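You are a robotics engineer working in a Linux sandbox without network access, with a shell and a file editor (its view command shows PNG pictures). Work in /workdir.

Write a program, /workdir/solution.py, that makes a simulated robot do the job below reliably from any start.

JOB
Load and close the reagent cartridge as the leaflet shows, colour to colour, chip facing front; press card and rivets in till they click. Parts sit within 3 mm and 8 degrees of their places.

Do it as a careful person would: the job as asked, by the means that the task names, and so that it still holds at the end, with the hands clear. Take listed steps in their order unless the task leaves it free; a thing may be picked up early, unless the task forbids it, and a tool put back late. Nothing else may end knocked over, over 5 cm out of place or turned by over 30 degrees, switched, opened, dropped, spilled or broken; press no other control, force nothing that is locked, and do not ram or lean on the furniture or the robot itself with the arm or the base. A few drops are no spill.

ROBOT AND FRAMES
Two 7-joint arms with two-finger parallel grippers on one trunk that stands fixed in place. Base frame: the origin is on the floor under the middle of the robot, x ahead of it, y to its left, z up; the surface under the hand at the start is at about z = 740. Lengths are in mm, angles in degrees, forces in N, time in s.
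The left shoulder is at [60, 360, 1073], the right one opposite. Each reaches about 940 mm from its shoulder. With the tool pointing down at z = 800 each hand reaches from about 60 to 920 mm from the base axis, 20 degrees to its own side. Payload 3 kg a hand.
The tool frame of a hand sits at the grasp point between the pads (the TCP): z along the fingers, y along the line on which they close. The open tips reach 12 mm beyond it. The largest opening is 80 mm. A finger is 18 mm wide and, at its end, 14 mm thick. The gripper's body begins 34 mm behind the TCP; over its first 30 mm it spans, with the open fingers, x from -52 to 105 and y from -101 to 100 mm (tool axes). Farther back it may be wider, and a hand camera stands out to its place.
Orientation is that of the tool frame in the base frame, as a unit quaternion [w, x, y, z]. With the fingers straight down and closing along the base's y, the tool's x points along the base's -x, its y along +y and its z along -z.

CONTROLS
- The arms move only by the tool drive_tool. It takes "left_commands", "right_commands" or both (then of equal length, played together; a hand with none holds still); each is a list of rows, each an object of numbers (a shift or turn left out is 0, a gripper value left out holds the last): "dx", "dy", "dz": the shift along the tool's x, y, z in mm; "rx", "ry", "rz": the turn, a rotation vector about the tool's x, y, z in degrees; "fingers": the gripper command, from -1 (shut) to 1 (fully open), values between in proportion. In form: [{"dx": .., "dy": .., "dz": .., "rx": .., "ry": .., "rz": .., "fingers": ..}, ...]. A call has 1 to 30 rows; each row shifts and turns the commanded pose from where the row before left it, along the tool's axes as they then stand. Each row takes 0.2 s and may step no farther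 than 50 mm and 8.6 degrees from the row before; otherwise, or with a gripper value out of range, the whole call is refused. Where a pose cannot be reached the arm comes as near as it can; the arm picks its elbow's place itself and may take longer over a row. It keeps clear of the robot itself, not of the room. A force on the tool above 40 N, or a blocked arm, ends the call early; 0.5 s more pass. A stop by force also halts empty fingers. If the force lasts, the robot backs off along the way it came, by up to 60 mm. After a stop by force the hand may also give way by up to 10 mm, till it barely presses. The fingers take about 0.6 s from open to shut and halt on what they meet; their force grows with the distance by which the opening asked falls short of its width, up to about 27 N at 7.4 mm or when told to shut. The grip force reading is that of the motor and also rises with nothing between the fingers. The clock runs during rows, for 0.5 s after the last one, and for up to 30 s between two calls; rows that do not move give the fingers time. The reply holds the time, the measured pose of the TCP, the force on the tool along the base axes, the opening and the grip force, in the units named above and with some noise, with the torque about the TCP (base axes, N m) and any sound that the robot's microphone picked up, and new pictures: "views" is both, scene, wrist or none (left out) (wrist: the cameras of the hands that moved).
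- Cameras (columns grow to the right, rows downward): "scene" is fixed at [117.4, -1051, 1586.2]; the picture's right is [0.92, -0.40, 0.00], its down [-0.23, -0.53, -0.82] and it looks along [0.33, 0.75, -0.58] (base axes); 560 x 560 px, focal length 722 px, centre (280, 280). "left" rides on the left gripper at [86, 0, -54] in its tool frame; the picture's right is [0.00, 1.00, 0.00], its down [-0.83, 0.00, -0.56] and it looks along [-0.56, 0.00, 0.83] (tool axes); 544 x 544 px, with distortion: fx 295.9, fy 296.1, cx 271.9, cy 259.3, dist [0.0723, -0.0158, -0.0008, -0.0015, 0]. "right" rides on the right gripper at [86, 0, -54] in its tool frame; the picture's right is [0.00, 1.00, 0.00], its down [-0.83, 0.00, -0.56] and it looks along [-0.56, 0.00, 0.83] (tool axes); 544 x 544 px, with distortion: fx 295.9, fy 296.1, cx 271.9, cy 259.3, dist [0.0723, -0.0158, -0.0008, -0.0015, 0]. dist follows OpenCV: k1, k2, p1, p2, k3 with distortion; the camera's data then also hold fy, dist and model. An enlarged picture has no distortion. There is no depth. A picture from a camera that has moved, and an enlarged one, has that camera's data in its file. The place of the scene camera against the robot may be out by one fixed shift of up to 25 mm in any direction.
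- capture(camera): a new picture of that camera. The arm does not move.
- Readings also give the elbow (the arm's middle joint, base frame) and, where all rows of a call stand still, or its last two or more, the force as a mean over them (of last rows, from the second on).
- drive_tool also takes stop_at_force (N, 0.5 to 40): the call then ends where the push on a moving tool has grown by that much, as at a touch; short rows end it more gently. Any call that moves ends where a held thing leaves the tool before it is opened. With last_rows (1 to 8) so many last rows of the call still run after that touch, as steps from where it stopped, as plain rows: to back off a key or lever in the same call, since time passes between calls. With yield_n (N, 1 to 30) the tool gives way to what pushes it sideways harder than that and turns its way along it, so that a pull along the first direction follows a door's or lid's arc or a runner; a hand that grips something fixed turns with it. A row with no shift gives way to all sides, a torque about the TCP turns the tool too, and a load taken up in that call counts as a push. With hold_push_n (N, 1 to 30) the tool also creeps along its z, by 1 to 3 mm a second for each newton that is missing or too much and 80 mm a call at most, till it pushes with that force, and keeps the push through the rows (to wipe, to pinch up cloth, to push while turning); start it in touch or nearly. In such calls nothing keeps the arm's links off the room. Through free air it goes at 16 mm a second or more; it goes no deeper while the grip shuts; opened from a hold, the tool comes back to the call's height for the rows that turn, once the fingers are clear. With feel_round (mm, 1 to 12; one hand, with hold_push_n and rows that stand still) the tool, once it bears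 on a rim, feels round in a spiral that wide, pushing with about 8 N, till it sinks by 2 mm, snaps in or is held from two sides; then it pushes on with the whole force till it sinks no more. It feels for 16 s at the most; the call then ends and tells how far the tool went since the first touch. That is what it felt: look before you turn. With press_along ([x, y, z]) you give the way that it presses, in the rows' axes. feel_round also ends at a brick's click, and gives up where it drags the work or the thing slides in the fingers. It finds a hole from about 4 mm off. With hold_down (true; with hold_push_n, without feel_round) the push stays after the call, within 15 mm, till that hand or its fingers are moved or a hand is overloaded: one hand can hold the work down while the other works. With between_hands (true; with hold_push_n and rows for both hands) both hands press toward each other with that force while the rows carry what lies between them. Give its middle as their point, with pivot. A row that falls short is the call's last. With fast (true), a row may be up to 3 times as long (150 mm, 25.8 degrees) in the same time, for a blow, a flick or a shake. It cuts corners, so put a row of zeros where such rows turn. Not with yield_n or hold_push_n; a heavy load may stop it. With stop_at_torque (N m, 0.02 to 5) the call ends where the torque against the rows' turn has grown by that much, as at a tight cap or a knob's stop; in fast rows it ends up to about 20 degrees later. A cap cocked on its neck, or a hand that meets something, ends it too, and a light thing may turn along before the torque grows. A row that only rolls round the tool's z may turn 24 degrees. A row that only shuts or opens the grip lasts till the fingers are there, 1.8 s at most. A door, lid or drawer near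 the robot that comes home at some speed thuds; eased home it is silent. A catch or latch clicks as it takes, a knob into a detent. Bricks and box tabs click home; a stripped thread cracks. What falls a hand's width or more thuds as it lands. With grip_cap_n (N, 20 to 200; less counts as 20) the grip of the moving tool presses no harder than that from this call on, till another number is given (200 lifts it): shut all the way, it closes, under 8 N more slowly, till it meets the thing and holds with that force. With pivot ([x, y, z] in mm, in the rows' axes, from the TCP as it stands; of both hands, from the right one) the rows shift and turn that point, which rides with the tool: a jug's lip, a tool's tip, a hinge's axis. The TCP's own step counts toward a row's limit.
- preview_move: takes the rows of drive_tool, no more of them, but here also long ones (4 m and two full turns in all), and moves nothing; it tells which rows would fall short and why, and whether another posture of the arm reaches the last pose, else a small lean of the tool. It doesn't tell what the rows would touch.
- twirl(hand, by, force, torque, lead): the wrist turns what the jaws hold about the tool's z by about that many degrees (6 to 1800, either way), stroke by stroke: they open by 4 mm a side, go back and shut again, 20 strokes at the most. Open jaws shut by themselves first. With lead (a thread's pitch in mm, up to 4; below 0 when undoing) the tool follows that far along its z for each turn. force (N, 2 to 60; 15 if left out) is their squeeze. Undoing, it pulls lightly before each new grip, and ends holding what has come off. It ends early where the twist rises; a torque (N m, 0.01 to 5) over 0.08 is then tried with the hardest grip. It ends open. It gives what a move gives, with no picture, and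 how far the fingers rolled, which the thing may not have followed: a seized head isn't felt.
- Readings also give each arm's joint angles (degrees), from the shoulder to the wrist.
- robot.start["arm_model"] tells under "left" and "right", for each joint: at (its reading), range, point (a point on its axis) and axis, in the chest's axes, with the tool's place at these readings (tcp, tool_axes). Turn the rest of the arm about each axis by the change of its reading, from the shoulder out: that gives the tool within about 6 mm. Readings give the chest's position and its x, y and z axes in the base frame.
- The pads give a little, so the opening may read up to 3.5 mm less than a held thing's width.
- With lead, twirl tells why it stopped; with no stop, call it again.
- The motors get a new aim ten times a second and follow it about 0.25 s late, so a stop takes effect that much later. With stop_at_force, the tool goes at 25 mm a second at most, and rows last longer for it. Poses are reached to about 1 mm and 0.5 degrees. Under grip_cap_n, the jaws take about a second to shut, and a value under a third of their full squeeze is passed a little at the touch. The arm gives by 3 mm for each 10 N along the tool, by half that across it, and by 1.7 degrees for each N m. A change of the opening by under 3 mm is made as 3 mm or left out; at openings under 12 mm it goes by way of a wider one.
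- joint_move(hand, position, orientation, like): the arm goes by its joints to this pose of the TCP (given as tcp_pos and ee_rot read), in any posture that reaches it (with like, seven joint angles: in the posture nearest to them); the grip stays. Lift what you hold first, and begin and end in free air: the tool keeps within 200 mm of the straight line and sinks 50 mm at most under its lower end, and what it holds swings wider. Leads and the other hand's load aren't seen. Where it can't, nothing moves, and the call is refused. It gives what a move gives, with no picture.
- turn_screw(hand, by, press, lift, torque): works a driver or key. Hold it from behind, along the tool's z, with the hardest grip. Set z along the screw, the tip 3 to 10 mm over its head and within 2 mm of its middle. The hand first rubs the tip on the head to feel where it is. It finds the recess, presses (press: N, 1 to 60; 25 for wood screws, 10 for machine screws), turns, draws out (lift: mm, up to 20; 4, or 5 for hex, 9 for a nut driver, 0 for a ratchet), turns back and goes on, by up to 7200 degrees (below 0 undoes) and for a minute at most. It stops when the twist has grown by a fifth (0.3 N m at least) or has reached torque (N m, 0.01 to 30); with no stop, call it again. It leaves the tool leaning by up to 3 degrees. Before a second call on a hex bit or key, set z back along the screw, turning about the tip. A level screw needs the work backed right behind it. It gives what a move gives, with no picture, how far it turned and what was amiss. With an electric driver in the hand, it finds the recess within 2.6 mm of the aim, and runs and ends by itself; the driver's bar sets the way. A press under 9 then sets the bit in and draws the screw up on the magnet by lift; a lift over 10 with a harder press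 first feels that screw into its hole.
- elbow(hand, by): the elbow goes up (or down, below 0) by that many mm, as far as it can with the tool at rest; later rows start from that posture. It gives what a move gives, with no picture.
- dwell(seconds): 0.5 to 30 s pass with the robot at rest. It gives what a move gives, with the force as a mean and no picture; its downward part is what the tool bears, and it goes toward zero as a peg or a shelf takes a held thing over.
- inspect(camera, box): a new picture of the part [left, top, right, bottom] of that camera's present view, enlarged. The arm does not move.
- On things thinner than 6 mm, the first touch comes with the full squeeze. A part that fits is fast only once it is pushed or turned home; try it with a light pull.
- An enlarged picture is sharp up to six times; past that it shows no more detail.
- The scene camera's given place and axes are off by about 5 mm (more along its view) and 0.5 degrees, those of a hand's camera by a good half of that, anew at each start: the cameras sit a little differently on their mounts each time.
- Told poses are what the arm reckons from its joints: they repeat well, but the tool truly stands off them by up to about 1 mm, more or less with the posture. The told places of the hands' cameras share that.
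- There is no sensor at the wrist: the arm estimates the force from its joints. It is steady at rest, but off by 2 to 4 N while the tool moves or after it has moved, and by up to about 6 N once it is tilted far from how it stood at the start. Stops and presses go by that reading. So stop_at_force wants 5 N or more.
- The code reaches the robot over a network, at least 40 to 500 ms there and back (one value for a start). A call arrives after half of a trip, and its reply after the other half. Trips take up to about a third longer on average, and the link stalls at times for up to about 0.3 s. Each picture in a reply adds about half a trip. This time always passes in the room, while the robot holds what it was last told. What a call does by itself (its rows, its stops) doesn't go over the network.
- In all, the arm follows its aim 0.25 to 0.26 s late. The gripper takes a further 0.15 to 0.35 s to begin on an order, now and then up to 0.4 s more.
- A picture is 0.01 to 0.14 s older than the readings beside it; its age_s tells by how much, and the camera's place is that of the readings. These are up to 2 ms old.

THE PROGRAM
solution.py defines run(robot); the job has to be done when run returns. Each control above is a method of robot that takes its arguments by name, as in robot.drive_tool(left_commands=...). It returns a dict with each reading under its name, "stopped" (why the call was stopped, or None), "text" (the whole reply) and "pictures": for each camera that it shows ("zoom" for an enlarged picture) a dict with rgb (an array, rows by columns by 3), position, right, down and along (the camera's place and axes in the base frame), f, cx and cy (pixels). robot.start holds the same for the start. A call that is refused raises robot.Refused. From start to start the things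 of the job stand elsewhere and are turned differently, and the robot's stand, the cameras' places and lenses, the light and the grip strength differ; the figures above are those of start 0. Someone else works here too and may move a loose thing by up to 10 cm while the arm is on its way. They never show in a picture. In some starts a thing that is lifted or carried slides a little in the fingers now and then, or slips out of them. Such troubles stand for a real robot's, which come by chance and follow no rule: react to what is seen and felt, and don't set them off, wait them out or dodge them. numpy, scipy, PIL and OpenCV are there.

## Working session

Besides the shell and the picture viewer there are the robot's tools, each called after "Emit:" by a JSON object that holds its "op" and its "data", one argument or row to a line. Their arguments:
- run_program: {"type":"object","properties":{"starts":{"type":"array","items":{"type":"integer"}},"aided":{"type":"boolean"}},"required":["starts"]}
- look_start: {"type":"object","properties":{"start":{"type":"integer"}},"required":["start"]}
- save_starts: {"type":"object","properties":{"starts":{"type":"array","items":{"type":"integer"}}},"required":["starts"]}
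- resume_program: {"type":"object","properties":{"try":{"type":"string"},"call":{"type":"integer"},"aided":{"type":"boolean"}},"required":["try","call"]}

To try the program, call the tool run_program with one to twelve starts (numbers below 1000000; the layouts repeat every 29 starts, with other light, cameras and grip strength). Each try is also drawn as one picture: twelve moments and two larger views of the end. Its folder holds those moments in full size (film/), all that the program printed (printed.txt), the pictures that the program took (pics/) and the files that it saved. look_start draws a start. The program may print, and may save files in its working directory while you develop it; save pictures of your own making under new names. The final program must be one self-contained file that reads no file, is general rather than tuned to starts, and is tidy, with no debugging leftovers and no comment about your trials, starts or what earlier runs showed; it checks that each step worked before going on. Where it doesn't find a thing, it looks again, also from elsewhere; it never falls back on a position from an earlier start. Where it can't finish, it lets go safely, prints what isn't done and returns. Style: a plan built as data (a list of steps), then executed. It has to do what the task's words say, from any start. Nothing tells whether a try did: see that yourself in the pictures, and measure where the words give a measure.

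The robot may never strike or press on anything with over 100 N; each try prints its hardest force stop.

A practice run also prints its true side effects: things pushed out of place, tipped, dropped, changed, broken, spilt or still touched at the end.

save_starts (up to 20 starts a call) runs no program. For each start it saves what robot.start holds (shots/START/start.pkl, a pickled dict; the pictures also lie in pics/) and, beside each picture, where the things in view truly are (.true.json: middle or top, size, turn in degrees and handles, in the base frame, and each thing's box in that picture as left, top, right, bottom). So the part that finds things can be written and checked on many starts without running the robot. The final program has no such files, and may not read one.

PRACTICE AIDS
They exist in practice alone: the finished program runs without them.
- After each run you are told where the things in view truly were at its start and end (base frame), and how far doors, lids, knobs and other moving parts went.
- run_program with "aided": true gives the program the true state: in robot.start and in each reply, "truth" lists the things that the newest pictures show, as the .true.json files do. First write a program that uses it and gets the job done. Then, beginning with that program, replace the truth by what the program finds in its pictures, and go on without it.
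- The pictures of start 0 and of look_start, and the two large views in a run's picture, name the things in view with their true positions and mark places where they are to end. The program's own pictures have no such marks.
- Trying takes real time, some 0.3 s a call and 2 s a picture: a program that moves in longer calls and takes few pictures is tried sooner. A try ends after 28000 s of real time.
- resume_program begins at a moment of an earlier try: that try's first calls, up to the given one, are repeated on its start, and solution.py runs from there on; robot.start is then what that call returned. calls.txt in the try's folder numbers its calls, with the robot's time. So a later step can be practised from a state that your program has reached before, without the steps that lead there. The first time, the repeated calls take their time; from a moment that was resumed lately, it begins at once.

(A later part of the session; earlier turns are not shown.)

```bash
cd /workdir && cat src/d_arm.py src/e_vision.py
```

```text
# ---------------------------------------------------------------- arms

ROW_KEYS = ("dx", "dy", "dz", "rx", "ry", "rz", "fingers")
GRIP_FORCE = 20.0        # N; the parts are of thin plastic


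def tool_heading(tool):
    """The hand's turn about the upright, 0 with the camera toward the robot."""
    return np.degrees(np.arctan2(-tool[..., 0, 1], tool[..., 1, 1]))


def line(start, end, step):
    """Poses from the start to the end, each within one row of the one before."""
    distance, turned_by = gap(start, end)
    count = int(max(distance / step, turned_by / 8.4)) + 1
    return [between(start, end, (index + 1) / count) for index in range(count)]


class Arm:
    """One arm with its gripper and camera."""

    def __init__(self, robot, name):
        self.robot, self.name = robot, name
        start, model = robot.start, robot.start["arm_model"][name]
        chest = pose(start["chest position"], np.transpose(start["chest axes"]))
        self.joint_points = moved(chest, model["point"])
        self.joint_axes = unit(np.array(model["axis"]) @ chest[:3, :3].T)
        self.zero_joints, self.limits = np.array(model["at"]), np.array(model["range"]).T
        self.zero_tool = chest @ pose(model["tcp"], Rotation.from_matrix(np.transpose(model["tool_axes"])).as_matrix())
        self.shoulder = self.joint_points[0]
        self.read(start)
        self.aim, self.opening = self.pose, 80.0
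        self.mount = inv(pose(self.pose[:3, 3], self.zero_tool[:3, :3])) @ camera_pose(start["pictures"][name])
        self.lens = start["pictures"][name]
        self.correction = np.eye(4)      # of the camera's told pose, in its own axes
        self.frame = None                # the cartridge's pose as this arm reckons it
        self.parked = False

    def read(self, reply):
        w, x, y, z = reply[f"{self.name}_ee_rot"]
        self.pose = pose(reply[f"{self.name}_tcp_pos"], Rotation.from_quat([x, y, z, w]).as_matrix())
        self.width = reply[f"{self.name}_grip_width"]
        self.joints = np.array(reply[f"{self.name}_joint angles"])
        self.stopped, self.heard = reply.get("stopped"), reply.get("heard") or ""

    def is_at(self, target):
        distance, turned_by = gap(self.pose, target)
        return distance < 4 and turned_by < 2

    def kinematics(self, joints):
        """For rows of joint angles: the tool's poses, and a point and the direction of each joint's axis."""
        axes, origin = np.tile(np.eye(3), (len(joints), 1, 1)), 0
        points, directions = [], []
        for point, axis, turns in zip(self.joint_points, self.joint_axes, np.radians(joints - self.zero_joints).T):
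            points.append(origin + axes @ point)
            directions.append(axes @ axis)
            cross, turns = np.cross(np.eye(3), axis), turns[:, None, None]
            axes = axes @ (np.eye(3) + np.sin(turns) * cross + (1 - np.cos(turns)) * (cross @ cross))
            origin = points[-1] - axes @ point
        links = np.tile(np.eye(4), (len(joints), 1, 1))
        links[:, :3, :3], links[:, :3, 3] = axes, origin
        return links @ self.zero_tool, np.stack(points, 1), np.stack(directions, 1)

    def bearing(self, tools):
        """The direction of the tool as seen from the shoulder."""
        return heading((tools[..., :3, 3] - self.shoulder).T)

    def roll(self, tools):
        """The last joint's angle if the tool pointed down."""
        middle = self.limits[:, 6].mean()
        roll = np.sign(self.joint_axes[6, 2]) * (tool_heading(tools) - self.bearing(tools))
        return (roll - middle + 180) % 360 - 180 + middle

    def upright(self, position, roll):
        """The pose with the fingers straight down and the last joint at that angle, or near its limit."""
        roll = np.clip(roll, *(self.limits[:, 6] + [8, -8]))
        turned_by = self.bearing(pose(position)) + np.sign(self.joint_axes[6, 2]) * roll
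        return pose(position) @ turn("z", turned_by) @ FINGERS_DOWN

    def route(self, target, height, detour):
        """Poses that lead to above the target at that height, the fingers down for any long way or turn."""
        start, end = (raised(matrix, height - matrix[2, 3]) for matrix in (self.aim, target))
        first, last = self.roll(start), self.roll(end)
        first += 360 * np.round((self.joints[6] - first) / 360)
        distance, turned_by = gap(start, end)
        if distance < 150 and turned_by < 40 and abs(last - first) < 60 and not np.any(detour):
            return [start, end]
        shares = np.linspace(0, 1, 2 + int(abs(last - first) / 60))
        places = start[:3, 3] + np.outer(shares, end[:3, 3] - start[:3, 3]) + detour
        return [start, *map(self.upright, places, first + shares * (last - first)), end]

    def postures(self, tools):
        """For each pose: the joint angles, how awkward they are (inf: out of reach), and points of the forearm."""
        joints = np.tile([0.0, 25, 0, 110, 0, 45, 0], (len(tools), 1))
        joints[:, 0] = self.bearing(tools) * np.sign(self.joint_axes[0, 2])
        joints[:, 6] = self.roll(tools)
        low, high = self.limits
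        for _ in range(22):
            reached, points, directions = self.kinematics(joints)
            shifts = (tools[:, :3, 3] - reached[:, :3, 3]) / 300
            turns = np.cross(reached[:, :3, :3], tools[:, :3, :3], axis=1).sum(2) / 2
            error = np.c_[shifts, turns]
            size = norm(error, axis=1)
            error *= np.minimum(1, 0.3 / (size + 1e-9))[:, None]
            columns = np.concatenate([np.cross(directions, reached[:, None, :3, 3] - points) / 300, directions], 2)
            ease = np.radians(np.maximum(low + 25 - joints, 0) - np.maximum(joints - high + 25, 0)) * 0.3
            ease[:, 2] -= 0.04 * np.radians(joints[:, 2])
            wanted = error - np.einsum("nji,nj->ni", columns, ease)
            gram = columns.transpose(0, 2, 1) @ columns + 2e-3 * np.eye(6)
            joints = joints + np.degrees(ease + (columns @ np.linalg.solve(gram, wanted[..., None]))[..., 0])
            joints = np.clip(joints, low, high)
        room = np.minimum(joints - low, high - joints)
        room[:, 3] = np.minimum(room[:, 3] + 5, joints[:, 3] - 28)
        awkward = (np.maximum(1 - room / 35, 0) ** 2).sum(1) * 3 + (joints[:, 2] / 70) ** 2
        awkward[(size > 0.01) | (room.min(1) < 6)] = np.inf
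        shares = np.linspace(0, 1, 6)[None, :, None]
        return joints, awkward, points[:, 4:5] * (1 - shares) + points[:, 3:4] * shares

    def call(self, rows, **options):
        """Play rows. The robot's own aim drifts from the one kept here, so that is drawn toward the reading."""
        heard = ""
        for first in range(0, len(rows), 30):
            self.read(self.robot.drive_tool(**{f"{self.name}_commands": rows[first:first + 30]}, **options))
            heard += str(self.heard)
            if self.stopped:
                break
        distance, turned_by = gap(self.aim, self.pose)
        astray = self.stopped or distance > 1.5 or turned_by > 1
        self.aim, self.heard = between(self.aim, self.pose, 1 if astray else 0.4), heard
        self.parked = False

    def drive(self, *targets, step=40.0, **options):
        """Go along straight lines through the poses; None is a short pause."""
        rows = []
        for target in targets:
            for onward in [self.aim] if target is None else line(self.aim, target, step):
                change, self.aim = inv(self.aim) @ onward, onward
                numbers = [*change[:3, 3], *rotation_vector(change[:3, :3]), self.opening / 40 - 1]
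                rows.append(dict(zip(ROW_KEYS, map(float, numbers))))
        self.call(rows, **options)

    def feel(self, target, force=8.0, step=4.0):
        """Go slowly to the pose, or till something is touched; tells how far short the tool stayed."""
        self.drive(target, step=step, stop_at_force=force)
        return gap(self.pose, target)[0]

    def press(self, force, rows=6, **options):
        """Push straight down, whichever way the tool leans."""
        along = (self.pose[:3, :3].T @ -UP).tolist()
        self.call([{}] * rows, hold_push_n=float(force), press_along=along, **options)
        self.aim = self.pose

    def rise(self, height):
        """Go straight up to that height. The first step is long: after a push the robot's aim lies deep."""
        for _ in range(3):
            if height - self.pose[2, 3] > 3:
                self.drive(raised(self.aim, height - self.aim[2, 3]), step=49)

    def set_opening(self, opening):
        self.opening = float(np.clip(opening, 0, 80))
        self.call([{"fingers": self.opening / 40 - 1}], grip_cap_n=GRIP_FORCE)

    def jump(self, target, joints):
        """Change over to another posture by the joints."""
        x, y, z, w = Rotation.from_matrix(target[:3, :3]).as_quat().tolist()
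        self.read(self.robot.joint_move(hand=self.name, position=target[:3, 3].tolist(),
                                        orientation=[w, x, y, z], like=joints.tolist()))
        self.aim = self.pose

    def picture(self, target=None, radius=None):
        """A picture of the ball of that radius about the target, or of all that the camera sees."""
        size = self.lens["rgb"].shape[0]
        half, middle = size / 2, np.full(2, size / 2)
        if target is not None:
            point = moved(inv(self.pose @ self.mount @ self.correction), target)
            flat = point[:2] / point[2]
            half = np.clip(self.lens["f"] * radius * norm(point) / point[2] ** 2, size / 12, size / 2)
            middle = flat * (1 + self.lens["dist"][0] * (flat @ flat)) * self.lens["f"] + [self.lens["cx"], self.lens["cy"]]
        side = 2 * int(half)
        left, top = np.clip(middle - side / 2, 0, size - side).astype(int).tolist()
        reply = self.robot.inspect(camera=self.name, box=[left, top, left + side, top + side])
        return Picture(reply["pictures"]["zoom"], self)


# ---------------------------------------------------------------- pictures

def camera_pose(data):
    axes = np.transpose([data["right"], data["down"], data["along"]])
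    return pose(data["position"], Rotation.from_matrix(axes).as_matrix())


def sample(image, pixels):
    pixels = pixels.astype("f4")
    return cv2.remap(image, pixels[..., 0], pixels[..., 1], cv2.INTER_LINEAR, borderMode=cv2.BORDER_REPLICATE)


class Picture:
    """A picture without distortion, and where it was taken from."""

    def __init__(self, data, arm=None):
        self.arm, self.told, self.rgb = arm, camera_pose(data), data["rgb"]
        self.f, self.middle = data["f"], np.array([data["cx"], data["cy"]])
        if np.any(data.get("dist", 0)):
            lens = np.array([[self.f, 0, data["cx"]], [0, data["fy"], data["cy"]], [0, 0, 1]])
            self.rgb = cv2.undistort(self.rgb, lens, np.array(data["dist"]))
        self.size = np.array(self.rgb.shape[1::-1])
        self.tool = self.told @ inv(arm.mount) if arm else None
        self.opening = arm.width if arm else None
        self.fingers = fingers(self.tool, arm.width) if arm else []

    @property
    def camera(self):
        return self.told @ self.arm.correction if self.arm else self.told

    @property
    def eye(self):
        return self.camera[:3, 3]

    def project(self, points):
        """Pixels of points, and how many pixels a millimetre covers there."""
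        local = (points - self.eye) @ self.camera[:3, :3]
        scale = self.f / np.maximum(local[..., 2], 1e-3)
        return local[..., :2] * scale[..., None] + self.middle, scale

    def shows(self, points, border=3):
        pixels = self.project(points)[0]
        return ((pixels > border) & (pixels < self.size - 1 - border)).all(-1)

    @cached_property
    def tones(self):
        """The picture with its dark parts spread out."""
        return cv2.GaussianBlur(np.sqrt(self.rgb.astype("f4") + 12) * 16, (0, 0), 0.8)

    @cached_property
    def grain(self):
        """The change of tone from pixel to pixel where there is no edge."""
        tones = self.tones[::3]
        return 0.25 + float(np.median(norm(tones[:, 2:] - tones[:, :-2], axis=2))) / 2

    def find_edges(self, points, normals, reach):
        """How far each edge lies from its point along the normal (mm), and how clear it is (0 to 1).

        The outline is first shifted as a whole, so that a point does not settle on a neighbouring edge.
        """
        if not len(points):
            return np.zeros((2, 0))
        pixels, scales = self.project(points)
        scale = float(np.median(scales))
        across = normals @ self.camera[:3, :2]
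        stretch = norm(across, axis=1) / scales
        across = unit(across)
        stride = max(0.5, scale / 12)
        count = int(np.ceil(max(reach * scale, 2) / stride))
        steps = np.arange(-count - 3, count + 4)
        lines = pixels[:, None] + stride * steps[:, None] * across[:, None]
        along = across[:, None, ::-1] * [1, -1] * max(1, 0.35 * scale)
        before, middle, after = (sample(self.tones, lines + side * along) for side in (-1, 0, 1))
        profile = (before + middle + after) / 3
        slope = norm(profile[:, 4:] - profile[:, :-4], axis=2) / (4 * stride)
        slant = norm(after - before, axis=2)[:, 2:-2] / (2 * max(1, 0.35 * scale))
        peaks = (slope[:, 1:-1] >= slope[:, 2:]) & (slope[:, 1:-1] > slope[:, :-2])
        sharp = np.maximum(slope - 0.7 * slant - np.percentile(slope, 10, axis=1)[:, None] * (count > 8), 0)[:, 1:-1]
        clear = sharp ** 2 / (sharp ** 2 + (1.5 * self.grain) ** 2)
        merit = peaks * clear * (1 + 0.15 * np.log1p(sharp / self.grain))

        rows = np.arange(len(points))
        blurred = cv2.GaussianBlur(merit.astype("f4"), (0, 1), max(1.0, count / 6), borderType=cv2.BORDER_CONSTANT)
        grid = np.linspace(-count, count, 15)
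        shifts = np.array([(x, y) for x in grid for y in grid if x * x + y * y <= count ** 2])
        places = np.rint(across @ shifts.T).astype(int).clip(-count, count)
        votes = blurred[rows[:, None], places + count].sum(0) * (1 - 0.2 * (shifts ** 2).sum(1) / count ** 2)
        window = np.exp(-0.5 * ((steps[3:-3] - places[:, [votes.argmax()]]) / max(2.0, count / 3)) ** 2)
        best = (merit * window).argmax(1)
        left, top, right = (slope[rows, best + side] for side in (0, 1, 2))
        fine = np.clip(0.5 * (left - right) / np.minimum(left - 2 * top + right, -1e-6), -0.5, 0.5)
        return (best - count + fine) * stride * stretch, (peaks * clear)[rows, best]

    def outline(self, shape, matrix, others):
        """The part of a shape's outline that this picture can show."""
        points, normals, owners = shape.outline(matrix, self.eye)
        seen = self.shows(points)
        seen[seen] = ~hidden(points[seen], self.eye, others + self.fingers)
        return points[seen], normals[seen], owners[seen]


def robust_solve(rows, offsets, weights, tolerances, information, pull):
    """Least squares with a prior, in which stray edges count little."""
    change = np.zeros(rows.shape[1])
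    for slack in (6, 3, 1.5, 1, 1):
        misfit = (rows @ change - offsets) / (slack * tolerances)
        weight = weights / (1 + misfit ** 2) ** 2 / (2 * tolerances) ** 2
        change = np.linalg.solve(rows.T @ (weight[:, None] * rows) + information, rows.T @ (weight * offsets) + pull)
    return change


def pose_change(start, end, pivot):
    """The small shift and turn that take the start to the end, about a point that rides with them."""
    turned_by = np.radians(rotation_vector(end[:3, :3] @ start[:3, :3].T))
    return np.r_[moved(end, pivot) - moved(start, pivot), turned_by]


def spread(shifts, turns, axes=np.eye(3)):
    """The information matrix of a pose that is known to so many mm along and degrees about the axes."""
    both = np.kron(np.eye(2), axes)
    return both @ np.diag(np.r_[shifts, np.radians(turns)] ** -2.0) @ both.T


@dataclass
class Fit:
    """A fitted pose; for each picture, the share of the outline that it can show and the share of that found."""
    pose: np.ndarray
    shown: np.ndarray
    found: np.ndarray
    evidence: float      # outline points that were found, less those that were missed

    @property
    def quality(self):
        return float(self.found @ self.shown / (self.shown.sum() + 0.1))


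def fit(shape, guess, pictures, prior, others=(), reaches=(4, 2, 1, 0.6), slack=0.4, pivot=None, anchor=None):
    """Lay a shape on the edges of the pictures. Each picture may be out of place by about slack."""
    pivot = shape.centre if pivot is None else pivot
    anchor = guess if anchor is None else anchor
    current, drifts = guess, np.zeros((len(pictures), 3))
    information = np.eye(6 + drifts.size) / slack ** 2
    information[:6, :6] = prior
    shown, found = np.zeros((2, len(pictures)))
    for reach in reaches:
        centre, pieces = moved(current, pivot), []
        shown[:] = found[:] = 0
        for index, picture in enumerate(pictures):
            points, normals, _ = picture.outline(shape, shift(*drifts[index]) @ current, list(others))
            if len(points) < 6:
                continue
            offsets, clear = picture.find_edges(points, normals, reach)
            rows = np.zeros((len(points), len(information)))
            rows[:, :3] = rows[:, 6 + 3 * index:9 + 3 * index] = normals
            rows[:, 3:6] = np.cross(points - centre, normals)
            tolerance = np.hypot(0.2 + reach / 8, 0.4 / picture.project(centre)[1])
            pieces.append((rows, offsets, clear, np.full(len(points), tolerance), np.full(len(points), index)))
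        if not pieces:
            break
        rows, offsets, clear, tolerances, source = map(np.concatenate, zip(*pieces))
        pull = -information @ np.r_[pose_change(anchor, current, pivot), drifts.ravel()]
        change = robust_solve(rows, offsets, clear, tolerances, information, pull)
        current, drifts = nudged(current, change[:6], centre), drifts + change[6:].reshape(-1, 3)
        agreement = clear * np.exp(-0.5 * ((rows @ change - offsets) / tolerances) ** 2)
        shown = np.bincount(source, minlength=len(pictures)).astype(float)
        found = np.bincount(source, agreement, len(pictures)) / np.maximum(shown, 1)
    whole = [max(len(shape.outline(current, picture.eye)[0]), 1) for picture in pictures]
    return Fit(current, shown / whole, found, float(shown @ (found - 0.4)))
```

```bash
cd /workdir && cat src/f_bench.py src/g_setup.py
```

```text
# ---------------------------------------------------------------- getting about

FINGER_SKIN, PALM_SKIN, WRIST_SKIN = skin(FINGER, 4), skin(PALM[:5], 10), skin(PALM[5:], 20)
CRUISE_HEIGHT = 100.0


def hand_skin(opening):
    """Points on the hand in tool axes, and the room that each of them needs."""
    pieces = [(moved(matrix, FINGER_SKIN), 0.7) for matrix in finger_poses(opening)] + [(PALM_SKIN, 4), (WRIST_SKIN, 14)]
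    return (np.concatenate([points for points, _ in pieces]),
            np.concatenate([np.full(len(points), float(room)) for points, room in pieces]))


def crowding(points, needs, obstacles, comfort=5.0):
    """For each row of points, how tight it is among the obstacles: 0 with room to spare, inf with too little."""
    count, width = points.shape[:2]
    tightness, points = np.zeros(count), points.reshape(-1, 3)
    needs = np.broadcast_to(needs, (count, width)).ravel()
    reach = needs + comfort
    depth = points[:, 2] - reach
    places = np.arange(len(points))
    for solid in sorted(obstacles, key=lambda solid: -solid.high[2]):
        places = places[(depth[places] < solid.high[2]) & np.isfinite(tightness)[places // width]]
        near = places
        for axis in (0, 1):
            values = points[near, axis]
            near = near[(values > solid.low[axis] - reach[near]) & (values < solid.high[axis] + reach[near])]
        if len(near):
            room = np.full(count, comfort)
            np.minimum.at(room, near // width, solid.clearance(points[near]) - needs[near])
            tightness += np.where(room < 0, np.inf, (1 - room / comfort) ** 2)
    return tightness


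def carried(tools, points):
    """The points as they lie with each of the poses."""
    return points @ tools[:, :3, :3].transpose(0, 2, 1) + tools[:, None, :3, 3]


class Bench:
    """What is known of the work place, and how the hands get about in it."""

    def __init__(self, robot, parts):
        self.robot, self.parts = robot, parts
        self.arms = [Arm(robot, name) for name in ("left", "right")]
        self.hands = list(self.arms)      # the arms that are fit for work
        self.frame = self.leaflet = None
        self.move = None                 # the move that was begun last
        self.album = []                  # the pictures taken while setting up

    def point(self, u, v, w=0.0):
        return moved(self.frame, (u, v, w))

    def local(self, points):
        return moved(inv(self.frame), points)

    def furniture(self):
        if self.frame is None:
            return []
        fixed = [solid.at(self.frame) for solid in (TABLE, MAT, PARTITION, *FIXTURES.solids, *CARTRIDGE.solids)]
        return fixed + (LEAFLET.at(self.leaflet) if self.leaflet is not None else [])

    def loose(self, *without):
        return [solid for part in self.parts if part.pose is not None and part not in without
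                for solid in part.shape.at(self.frame @ part.seat if self.is_seated(part) else part.pose)]

    def obstacles(self, *without):
        return self.furniture() + self.loose(*without)

    def misfit(self, part):
        """How far the part is from its seat: sideways (mm), upward (mm) and in angle."""
        if part.pose is None:
            return np.full(3, np.inf)
        offset = inv(self.frame @ part.seat) @ part.pose
        away = moved(offset, part.shape.centre) - part.shape.centre
        span = part.kind.symmetry
        twist = (heading(offset[:, 0]) + span / 2) % span - span / 2 if span else 0
        return np.array([norm(away[:2]), away[2], np.hypot(angle(offset[:3, 2], UP), twist)])

    def is_seated(self, part):
        return bool((abs(self.misfit(part)) < (3, 2.5, 6)).all())

    def floor(self, point, solids):
        """The height of what lies under the point, edges aside."""
        below = [solid.high[2] for solid in solids
                 if norm(solid.centre[:2] - point[:2]) < solid.radius and solid.clearance(point * [1, 1, 0]) < -2]
        return max(below, default=0.0)

    def effort(self, arm, tools, obstacles):
        """How awkward each pose is for the arm itself; inf where it cannot take it."""
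        _, awkward, forearm = arm.postures(tools)
        return awkward + crowding(forearm, 72.0, obstacles, comfort=40.0)

    def park(self, arm):
        if not arm.parked:
            side = np.sign(arm.shoulder[1])
            self.travel(arm, arm.upright([340, 520 * side, 1060], arm.roll(arm.aim)), alone=False)
            arm.parked = True

    def travel(self, arm, target, load=np.zeros((0, 3)), alone=True):
        """Bring the tool to the pose from above, with the load (points in tool axes) clear of everything."""
        if alone:
            self.park(self.arms[arm is self.arms[0]])
        points, needs = hand_skin(arm.opening)
        points, needs = np.r_[points, load], np.r_[needs, np.zeros(len(load))] + 12
        obstacles = self.obstacles()
        lowest = max(arm.aim[2, 3], target[2, 3], TABLE_HEIGHT + CRUISE_HEIGHT)
        for lift, back in sorted(itertools.product((0, 15, 35, 60, 100, 160, 240), (0, 70, 150)), key=sum):
            route = arm.route(target, lowest + lift, [-back, 0, 0])
            tools = np.array([route[0]] + [step for a, b in zip(route, route[1:]) for step in line(a, b, 20)])
            if np.isfinite(crowding(carried(tools, points), needs, obstacles)).all():
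                if np.isfinite(crowding(arm.postures(tools)[2], 70.0, obstacles)).all():
                    break
        else:
            raise Trouble(f"the {arm.name} hand finds no free way")
        if route[0][2, 3] - arm.aim[2, 3] > 3:
            route.insert(1, None)
        arm.drive(*route, None, target, None)
        if not arm.stopped and not arm.is_at(target):
            self.change_posture(arm, target)
        if arm.stopped or not arm.is_at(target):
            raise Trouble(f"the {arm.name} hand did not get to its place ({arm.stopped or 'out of reach'})")

    def change_posture(self, arm, target):
        """Unwind an arm that got stuck in its posture, high above the bench."""
        above = raised(target, TABLE_HEIGHT + 380 - target[2, 3])
        arm.rise(above[2, 3])
        try:
            arm.jump(above, arm.postures(above[None])[0][0])
        except self.robot.Refused as refusal:
            raise Trouble(f"the {arm.name} arm cannot change its posture") from refusal
        arm.drive(target, None)

    def viewpoint(self, arm, target, distance, roll, slant):
        """The pose with the fingers down from which the camera sees the target at that slant from above."""
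        ahead = arm.mount[:3, 3] + distance * turn("y", -slant)[:3, 2]
        tool = arm.upright(target, roll)
        return tool @ shift(*-ahead)

    def look(self, target, radius, roll=0.0, distance=250.0, slant=20.0, arm=None):
        """A picture of the target from above, the hand turned by about that much."""
        obstacles, choices = self.obstacles(), []
        for candidate in [arm] if arm else self.hands:
            offsets = np.array(list(itertools.product((0, 20, -20, 45, -45), (0, 50, 110))))
            tools = np.array([self.viewpoint(candidate, target, distance + farther, roll + aside, slant)
                              for aside, farther in offsets])
            points, needs = hand_skin(80)
            costs = (self.effort(candidate, tools, obstacles) + crowding(carried(tools, points), needs + 15, obstacles)
                     + abs(offsets) @ [0.04, 0.01] + 0.7 * candidate.parked)
            choices.append((costs.min(), candidate, tools[costs.argmin()]))
        cost, arm, tool = min(choices, key=lambda choice: choice[0])
        if not np.isfinite(cost):
            raise Trouble("no hand can look there")
        self.travel(arm, tool)
        return arm.picture(target, radius)


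# ---------------------------------------------------------------- finding the cartridge and the leaflet

def chroma(rgb):
    """The colour apart from its brightness: about 1 long where it is vivid."""
    rgb = np.asarray(rgb, "f4")
    mean = rgb.mean(-1, keepdims=True)
    colour = (rgb - mean) / (mean + 30)
    return colour / np.hypot(norm(colour, axis=-1, keepdims=True), 0.25)


def match_rings(picture):
    """Where the eight colour rings fit the picture best: how well (about 0.7 if they are there), and the pose."""
    cell, middle = 2.0, np.array([54.0, 0.0, WELL_TOP])
    height = TABLE_HEIGHT + MAT_THICKNESS + WELL_TOP
    plane = np.stack(np.meshgrid(np.arange(300, 1100, cell), np.arange(-800, 800, cell), [height]), -1)[:, :, 0]
    colours = chroma(sample(picture.rgb, picture.project(plane)[0])) * picture.shows(plane)[..., None]
    colours -= cv2.blur(colours, (41, 41))
    best = (0.0, None)
    for yaw in range(-135, -44, 3):
        stencil = np.zeros((81, 81, 3), "f4")
        for colour, well in WELLS.items():
            centre = moved(turn("z", yaw), [*well, WELL_TOP] - middle)[:2] / cell + 40
            cv2.circle(stencil, np.rint(centre).astype(int).tolist(), 5, chroma(RING_COLOURS[colour]).tolist(), 3)
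        scores = cv2.matchTemplate(colours.astype("f4"), stencil, cv2.TM_CCORR) / (stencil ** 2).sum()
        row, column = np.unravel_index(scores.argmax(), scores.shape)
        if scores[row, column] > best[0]:
            best = scores[row, column], pose(plane[row + 40, column + 40]) @ turn("z", yaw) @ shift(*-middle)
    return best


def find_cartridge(bench, pictures):
    """The cartridge's rough pose, from where the hands stand or else from further places along the table."""
    score, frame = max(map(match_rings, pictures), key=lambda match: match[0])
    for x, y in itertools.product((560, 680), (-200, 150, -500, 450)):
        if score < 0.42:
            score, frame = match_rings(bench.look(np.array([x, y, TABLE_HEIGHT + 60]), 400, distance=380))
    if score < 0.42:
        raise Trouble("the cartridge is nowhere to be seen")
    return frame


def calibrate(arm, shape, frame, views, pads):
    """Fit the way the camera sits on the hand to a picture of the pads and views of a shape near that pose.

    Gives the shape's pose and the share of the edges that agree with it.
    """
    starts = [frame @ shift(u, v) @ turn("z", yaw) for u, v, yaw in itertools.product((-8, 0, 8), (-8, 0, 8), (-1, 1))]
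    singles = [max((fit(shape, start, [view], spread([9, 9, 5], [0.4, 0.4, 3]), reaches=(7, 4, 2, 1), slack=0.01)
                    for start in starts), key=lambda single: single.quality).pose for view in views]
    frame, count = singles[0], 12 + 3 * len(views)
    total = np.r_[np.zeros(12), np.ravel([single[:3, 3] - frame[:3, 3] for single in singles])]
    total[2] = frame[2, 3] - TABLE_HEIGHT - MAT_THICKNESS
    frame = pose(frame[:3, 3]) @ turn("z", heading(frame[:3, 0]))
    information = np.eye(count) / 0.4 ** 2
    information[:6, :6], information[6:12, 6:12] = spread([30, 30, 1], [0.1, 0.1, 5]), spread([4] * 3, [0.4] * 3)
    for reach in (3, 2.5, 2, 1.5, 1, 0.6):
        pieces = []
        for index, picture in enumerate(views + [pads] * (reach <= 2)):
            if picture is not pads:
                drift = slice(12 + 3 * index, 15 + 3 * index)
                points, normals, _ = picture.outline(shape, shift(*total[drift]) @ frame, [])
                rows = np.zeros((len(points), count))
                rows[:, :3] = rows[:, drift] = normals
                rows[:, 3:6] = np.cross(points - frame[:3, 3], normals)
            else:
                sides = [PAD.outline(picture.tool @ matrix, picture.eye) for matrix in finger_poses(picture.opening)]
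                points, normals, _ = map(np.concatenate, zip(*sides))
                rows = np.zeros((len(points), count))
            axes = picture.camera[:3, :3]
            rows[:, 6:12] = -np.c_[normals @ axes, np.cross(points - picture.eye, normals) @ axes]
            pieces.append((rows, *picture.find_edges(points, normals, reach)))
        rows, offsets, clear = map(np.concatenate, zip(*pieces))
        tolerance = 0.15 + reach / 8
        change = robust_solve(rows, offsets, clear, tolerance, information, -information @ total)
        frame, total = nudged(frame, change[:6], frame[:3, 3]), total + change
        arm.correction = arm.correction @ nudged(np.eye(4), change[6:12], np.zeros(3))
    return frame, float(np.mean(clear * np.exp(-0.5 * ((rows @ change - offsets) / tolerance) ** 2)))


def find_leaflet(bench, pictures):
    """The leaflet's pose: where its lower rim is brightest against what lies around it. None if it is not seen."""
    rim = np.array([(x, 0, 0, -1) for x in range(-200, 201, 20)]
                   + [(211.5 * side, z, side, 0) for side in (-1, 1) for z in range(20, 160, 15)], float)
    sides = [moved(turn("x", -30), np.insert(rim[:, :2] + step * rim[:, 2:], 1, 0, axis=1)) for step in (-9, 9)]
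    places = itertools.product(range(-250, 251, 12), range(88, 260, 7), range(-24, 25, 3))
    poses = np.array([bench.frame @ shift(u, v, -MAT_THICKNESS) @ turn("z", yaw) for u, v, yaw in places])
    inside, outside = (carried(poses, points) for points in sides)
    contrast, views = np.zeros((2, *inside.shape[:2]))
    for picture in pictures:
        if picture.shows(inside[::50]).any():
            grey = cv2.blur(picture.tones.mean(2), (5, 5))
            light, dark = (sample(grey, picture.project(points)[0]) for points in (inside, outside))
            seen = picture.shows(inside) & picture.shows(outside)
            contrast += seen * np.clip((light - dark) / 70, -0.3, 1)
            views += seen
    scores = (contrast / (views + 0.5)).mean(1)
    if scores.max() > 0.2:
        prior = spread([15, 15, 0.5], [0.1, 0.1, 3])
        return fit(LEAFLET, poses[scores.argmax()], pictures, prior, reaches=(12, 6, 3), slack=1, pivot=np.zeros(3)).pose
    return None


def calibrate_arm(bench, arm):
    """Learn how the arm's camera sits, on the cartridge or else on the rack at its side; gives the pictures."""
    arm.set_opening(50)
    arm.drive(None, None)
    pads = arm.picture(arm.pose[:3, 3], 48)
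    arm.set_opening(80)
    rack = (-245, -150, 16) if arm.name == "left" else (245, -75, 20)
    for shape, middle, swing in ((CARTRIDGE, (0, 0, 40), 80), (CARTRIDGE, (0, 0, 40), 55), (FIXTURES, rack, 70)):
        views = []
        for roll in (0, -swing, swing):
            with suppress(Trouble):
                views.append(bench.look(bench.point(*middle), 140, roll, arm=arm))
                if shape is CARTRIDGE and not bench.hands and len(views) == 1:
                    score, frame = match_rings(views[0])
                    bench.frame = frame if score > 0.42 else bench.frame
        if len(views) == 3:
            arm.correction = np.eye(4)
            frame, agreement = calibrate(arm, shape, bench.frame, views, pads)
            if agreement > 0.65:
                if not bench.hands:
                    bench.frame = frame
                arm.frame = frame if shape is CARTRIDGE else bench.frame
                bench.hands.append(arm)
                return views
    return []


def set_up(bench):
    """Find the cartridge and the leaflet, and fit the hands' cameras."""
    pictures = [Picture(bench.robot.start["pictures"][arm.name], arm) for arm in bench.arms]
    bench.frame = find_cartridge(bench, pictures)
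    bench.leaflet = bench.frame @ shift(0, 90, -MAT_THICKNESS)
    bench.hands = []
    for arm in sorted(bench.arms, key=lambda arm: norm(arm.shoulder - bench.frame[:3, 3])):
        pictures += calibrate_arm(bench, arm)
    if not bench.hands:
        raise Trouble("the cartridge does not show clearly in the hands' cameras")
    bench.album = pictures
```

```bash
cd /workdir && cat src/h_search.py src/i_watch.py
```

```text
# ---------------------------------------------------------------- finding the parts

def doubled_slopes(tones):
    """The slopes of a colour picture as complex numbers, squared so that rising and falling edges are alike."""
    across, down = (cv2.Sobel(tones, cv2.CV_32F, *order, scale=1 / 8) for order in ((1, 0), (0, 1)))
    return ((across + 1j * down) ** 2).sum(2)


@cache
def sketch(shape, *sight):
    """A sparse outline of the shape as it looks from about that direction."""
    return shape.outline(np.eye(4), shape.centre + 260 * unit(np.array(sight)), 1.8 * shape.spacing)[:2]


class EdgeMap:
    """A picture laid flat on the bench, in cells of a millimetre: how clear an edge is in each of eight directions."""

    def __init__(self, picture, height):
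        self.picture = picture
        rays = np.c_[(np.array([[0, 0], [0, 1], [1, 0], [1, 1]]) * picture.size - picture.middle) / picture.f, np.ones(4)]
        rays = rays @ picture.camera[:3, :3].T
        rays[:, 2] = np.minimum(rays[:, 2], -0.55 * norm(rays, axis=1))
        level = turn("z", heading(picture.camera[:3, 0]))
        corners = moved(inv(level), picture.eye + rays * (height - picture.eye[2]) / rays[:, 2:])
        self.plane, self.size = level @ pose(corners.min(0)), np.ptp(corners, axis=0)[:2].astype(int)
        self.eye = moved(inv(self.plane), picture.eye)
        x, y = (np.arange(2 * side) / 2 - 0.25 for side in self.size)
        points = moved(self.plane, np.stack(np.meshgrid(x, y, [0.0]), -1)[:, :, 0])
        tones = sample(picture.tones, picture.project(points)[0])
        fine, soft = (doubled_slopes(cv2.GaussianBlur(tones, (0, 0), blur)) for blur in (0.6, 2.5))
        sharp = np.maximum(abs(fine) ** 0.5 - abs(soft) ** 0.5, 0)
        strength = sharp ** 2 / (sharp ** 2 + (0.6 + picture.grain) ** 2)
        self.shown = picture.shows(points)[::2, ::2]
        layers = []
        for direction in np.arange(8) * np.pi / 4:
            layer = (strength * ((1 + np.cos(np.angle(fine) - direction)) / 2) ** 6).astype("f4")
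            layer = cv2.blur(cv2.dilate(layer, np.ones((5, 5))), (3, 3))[::2, ::2]
            layers.append(np.pad(np.where(self.shown, layer, 0.25), 1, constant_values=0.25))
        self.layers = (255 * np.array(layers)).astype("u1")

    def scores(self, layers, shape, attitude, xs, ys):
        """How well the shape's outline meets edges with the shape at each place of a small grid."""
        middle = np.array([xs.mean(), ys.mean(), 0])
        eye = self.eye
        sight = np.rint(7 * unit(eye - middle - moved(attitude, shape.centre)) @ attitude[:3, :3])
        points, normals = sketch(shape, *sight.tolist())
        points, normals = moved(attitude, points) + middle, normals @ attitude[:3, :3].T
        stretch = (eye[2] / (eye[2] - points[:, 2]))[:, None]
        columns, rows = (
            np.rint(eye[axis] + (points[:, [axis]] + places - middle[axis] - eye[axis]) * stretch + 1).astype("i4")
            .clip(0, self.size[axis] + 1) for axis, places in enumerate((xs, ys)))
        layer = np.rint(heading(normals.T) / 22.5).astype("i4") % 8
        rows = (layer[:, None] * layers.shape[1] + rows) * layers.shape[2]
        return layers.ravel().take(rows[:, :, None] + columns[:, None]).sum(0, dtype="i4") / (255 * len(points))

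    def search(self, shape, attitudes, step):
        """The places where the shape shows well in one of the attitudes: (score, pose) for each."""
        layers = np.array([cv2.dilate(layer, np.ones((step - 1, step - 1))) for layer in self.layers])
        xs, ys = (np.arange(0, side, step) for side in self.size)
        scores = np.zeros((len(attitudes), len(ys), len(xs)), "f4")
        for top, left in itertools.product(range(0, len(ys), 40), range(0, len(xs), 40)):
            rows, columns = slice(top, top + 40), slice(left, left + 40)
            if self.shown[::step, ::step][rows, columns].any():
                scores[:, rows, columns] = [self.scores(layers, shape, attitude, xs[columns], ys[rows])
                                            for attitude in attitudes]
        best, which = scores.max(0), scores.argmax(0)
        peaks = np.argwhere((best >= cv2.dilate(best, np.ones((7, 7)))) & (best > 0.36))
        return [(float(best[row, column]), self.plane @ shift(xs[column], ys[row]) @ attitudes[which[row, column]])
                for row, column in peaks]


def resting(shape, attitude):
    """The pose of the shape in that attitude, on the plane z = 0 and with its middle over the origin."""
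    middle = moved(attitude, shape.centre)
    return shift(-middle[0], -middle[1], -moved(attitude, shape.corners)[:, 2].min()) @ attitude


def headings(kind, attitude):
    """The part at rest in that attitude, turned in steps through all headings that look different."""
    span = kind.symmetry if abs(attitude[2, 2]) > 0.9 else 360
    count = max(1, round(span * kind.shape.radius / (110 * kind.step)))
    return [turn("z", span * index / count) @ resting(kind.shape, attitude) for index in range(count)]


def paints(shape, matrix, pictures, others):
    """For each painted solid, its colour just inside its outline; None where no picture shows it."""
    seen = [[] for _ in shape.solids]
    for picture in pictures:
        points, normals, owners = picture.outline(shape, matrix, others)
        for index, colours in enumerate(seen):
            inner = (points - 1.8 * normals)[owners == index]
            if len(inner) > 3:
                colours.append(np.median(sample(picture.rgb, picture.project(inner)[0][None])[0], axis=0))
    return [np.median(colours, axis=0) if colours else None for colours in seen]


def painted_right(shape, colours):
    tests = {"light": lambda colour: colour.mean() > 55 and norm(chroma(colour)) < 0.65,
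             "dark": lambda colour: colour.mean() < 85 and np.ptp(colour) < 20,
             "vivid": lambda colour: norm(chroma(colour)) > 0.6}
    return all(tests[solid.paint](colour) for solid, colour in zip(shape.solids, colours)
               if solid.paint in tests and colour is not None)


def colour_gap(a, b):
    """How unlike two colours are, in units of what light and camera do to one."""
    a, b = (np.log(np.add(colour, 15)) for colour in (a, b))
    return norm([(a[0] - a[1] - b[0] + b[1]) / 0.1, (a[2] - a[1] - b[2] + b[1]) / 0.2, (a.max() - b.max()) / 0.25])


def overlap(shape, matrix, solids):
    """The share of the shape that lies well inside any of the solids."""
    points = moved(matrix, shape.centre + 0.7 * (shape.skin[::3] - shape.centre))
    inside = np.zeros(len(points), bool)
    for solid in solids:
        if norm(solid.centre - points[0]) < solid.radius + 2 * shape.radius:
            normals, offsets = solid.faces
            inside |= (points @ normals.T - offsets).max(1) < 0
    return inside.mean()


def examine(kind, guess, pictures, others, least=0.0):
    """Fit a part near the guess in those pictures that show it; of its look-alike attitudes, the best comes first."""
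    shape = kind.shape
    pictures = [picture for picture in pictures if picture.shows(moved(guess, shape.centre), -shape.radius)]
    first = fit(shape, guess, pictures, spread([5, 5, 4], [4, 4, 8]), others, (3 + kind.step, 3, 1.5, 0.8), slack=0.6)
    if first.quality < least:
        return [first]
    middle = pose(shape.centre)
    fits = [fit(shape, first.pose @ middle @ change @ inv(middle), pictures, spread([3] * 3, [4] * 3), others,
                (3, 1.5, 0.8), slack=0.6) for change in kind.lookalikes]
    return sorted(fits, key=lambda result: -result.evidence)


def guesses(bench, kind, rest, maps):
    """Poses near which the edge maps show a part in that attitude, on something that can bear it; the best first."""
    shape, solids = kind.shape, bench.obstacles()
    attitudes, found = headings(kind, rest), []
    for edges in maps:
        eye, level = edges.picture.eye, edges.plane[2, 3]
        for score, guess in sorted(edges.search(shape, attitudes, kind.step), key=lambda peak: -peak[0])[:20]:
            middle = moved(guess, shape.centre)
            step = bench.floor(middle, solids) - level
            if abs(step) < 10 and painted_right(shape, paints(shape, guess, [edges.picture], [])):
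                found.append((score, pose((eye - middle) * step / (eye[2] - middle[2])) @ guess))
    return [guess for _, guess in sorted(found, key=lambda peak: -peak[0])]


def distinct(shape, sightings):
    """Of sightings that overlap, only the best."""
    chosen = []
    for fits, colours in sorted(sightings, key=lambda sighting: -sighting[0][0].quality):
        if overlap(shape, fits[0].pose, [solid for other, _ in chosen for solid in shape.at(other[0].pose)]) < 0.2:
            chosen.append((fits, colours))
    return chosen


def find_kind(bench, missing, pictures, maps):
    """Things that look like the missing parts, all of one kind: for each, its fits and its colours."""
    kind, known, sightings = missing[0].kind, bench.obstacles(), []
    shape, holes = kind.shape, list(kind.holders)
    holes += [raised(part.seat, height) for part in missing if part.trace is not None for height in (0, 6, 14, 28)]
    for rest in [None, *kind.rests]:
        if sum(fits[0].quality > 0.66 for fits, _ in sightings) >= len(missing):
            break
        tried = []
        for guess in [bench.frame @ hole for hole in holes] if rest is None else guesses(bench, kind, rest, maps):
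            others = known + [solid for fits, _ in sightings if fits[0].quality > 0.66 for solid in shape.at(fits[0].pose)]
            if rest is not None and (len(tried) >= 10 + 5 * len(missing) or overlap(shape, guess, others) > 0.3):
                continue
            if any(np.all(np.less(gap(guess, other), (4, 20))) for other in tried):
                continue
            tried.append(guess)
            fits = examine(kind, guess, pictures, others, least=0.35)
            best = fits[0]
            if best.quality > 0.5 and best.shown.sum() > 0.6 and (best.shown > 0.15).sum() > 1:
                colours = paints(shape, best.pose, pictures, others)
                if painted_right(shape, colours) and overlap(shape, best.pose, bench.loose()) < 0.2:
                    sightings = distinct(shape, sightings + [(fits, colours)])
    return sightings


def find_parts(bench, pictures, levels=(-4,)):
    """Search the pictures for the parts whose place is not known; levels are the heights on which they may lie.

    Gives the parts that were found but might be the other way round.
    """
    maps = [EdgeMap(picture, bench.frame[2, 3] + level) for picture in pictures for level in levels]
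    doubtful = []
    for kind in KINDS:
        missing = [part for part in bench.parts if part.kind is kind and part.pose is None]
        sightings = find_kind(bench, missing, pictures, maps) if missing else []
        costs = np.zeros((len(missing), len(sightings)))
        for (row, part), (column, (fits, colours)) in itertools.product(enumerate(missing), enumerate(sightings)):
            mismatch = 0 if not part.colour else np.inf if colours[1] is None else colour_gap(colours[1], part.colour)
            if mismatch < 7 and fits[0].quality - 0.03 * mismatch > 0.5:
                costs[row, column] = mismatch ** 2 / 4 - 30 * fits[0].quality
        for row, column in zip(*linear_sum_assignment(costs)):
            if costs[row, column] < 0:
                best, *rivals = sightings[column][0]
                missing[row].pose = best.pose
                if rivals and best.evidence - rivals[0].evidence < 25:
                    doubtful.append(missing[row])
    return doubtful


# ---------------------------------------------------------------- keeping track of the parts

SURVEY = np.array([(u, -170) for u in range(-420, 381, 160)] + [(u, 35) for u in range(380, -421, -160)])
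LEVELS = (-4, 18, 35, 62)


def scan(bench, places, rolls=(-55, 55), radius=125, distance=270, **more):
    """Pictures of each place (base axes) from different sides."""
    pictures = []
    for index, place in enumerate(places):
        for roll in rolls[::(-1) ** index]:
            with suppress(Trouble):
                pictures.append(bench.look(place, radius, roll, distance, **more))
    return pictures


def review(bench, pictures):
    """Count those loose parts as lost that the pictures should show and do not."""
    for part in bench.parts:
        if part.pose is not None and not bench.is_seated(part):
            near = [picture for picture in pictures if picture.shows(part.middle)]
            result = fit(part.shape, part.pose, near, spread([3] * 3, [3] * 3), bench.obstacles(part), slack=0.6)
            if result.shown.sum() > 0.8 and result.quality < 0.4:
                part.lose()


def make_sure(bench, part):
    """Tell by a closer look from the side which way round a part is."""
    pictures = scan(bench, [part.middle], (-35, 35), part.shape.radius + 15, 200 + part.shape.radius, slant=42)
    best = examine(part.kind, part.pose, pictures, bench.obstacles(part))[0]
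    if best.quality > 0.45:
        part.pose = best.pose


def take_in(bench, pictures, levels):
    for part in find_parts(bench, pictures, levels):
        make_sure(bench, part)


def search(bench, wanted):
    """Look for the lost ones of the wanted parts: where they were last, round about, then everywhere."""
    traces = np.reshape([bench.local(part.trace)[:2] for part in wanted if part.pose is None and part.trace is not None], (-1, 2))
    around = (traces[:, None] + [(-90, -90), (90, -90), (90, 90), (-90, 90)]).reshape(-1, 2)
    rounds = [(traces, (-55, 55)), (around, (-55, 55)), (SURVEY + (80, 45), (-80, 25)), (SURVEY * (1.3, 1.2), (-20, 85))]
    pictures = []
    for places, rolls in rounds:
        if len(places) and any(part.pose is None for part in wanted):
            fresh = scan(bench, [bench.point(u, np.clip(v, -260, 110), 15) for u, v in places], rolls)
            pictures = pictures[-10:] + fresh
            review(bench, fresh)
            take_in(bench, pictures, LEVELS)


def survey(bench):
    """Look over the whole bench."""
    pictures = scan(bench, [bench.point(u, v, 15) for u, v in SURVEY])
    leaflet = find_leaflet(bench, bench.album + pictures)
    if leaflet is not None:
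        bench.leaflet = leaflet
    take_in(bench, pictures, LEVELS[:1])
    search(bench, bench.parts)


def spot_check(bench, part, arm, prior):
    """Bring the part's pose up to date by a picture from where the hand is; tells by how much it was out."""
    picture = arm.picture(part.middle, part.shape.radius + 20)
    result = fit(part.shape, part.pose, [picture], prior, bench.obstacles(part), (5, 3, 1.5, 0.8), slack=0.05)
    if result.shown[0] < 0.2:
        return 0.0
    if result.found[0] < 0.42:
        part.lose()
        raise Trouble(f"the {part.name} does not show where it should be")
    before, part.pose = part.middle, result.pose
    return norm(part.middle - before)


def inspect_seats(bench, parts):
    """Look at the cartridge from three sides and measure it and the parts in it anew."""
    pictures = scan(bench, [bench.point(0, 0, 55)], (-75, 0, 75), 135, 220, arm=bench.hands[0])
    result = fit(CARTRIDGE, bench.frame, pictures, spread([2, 2, 0.5], [0.1, 0.1, 1]), bench.loose(), (2, 1, 0.6))
    if result.quality > 0.5:
        bench.frame = bench.hands[0].frame = result.pose
    for part in parts:
        if part.pose is not None:
            result = fit(part.shape, part.pose, pictures, spread([2, 2, 4], [3] * 3), bench.obstacles(part))
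            if result.quality > 0.42:
                part.pose = result.pose
            elif result.shown.sum() > 0.3:
                part.lose()
```

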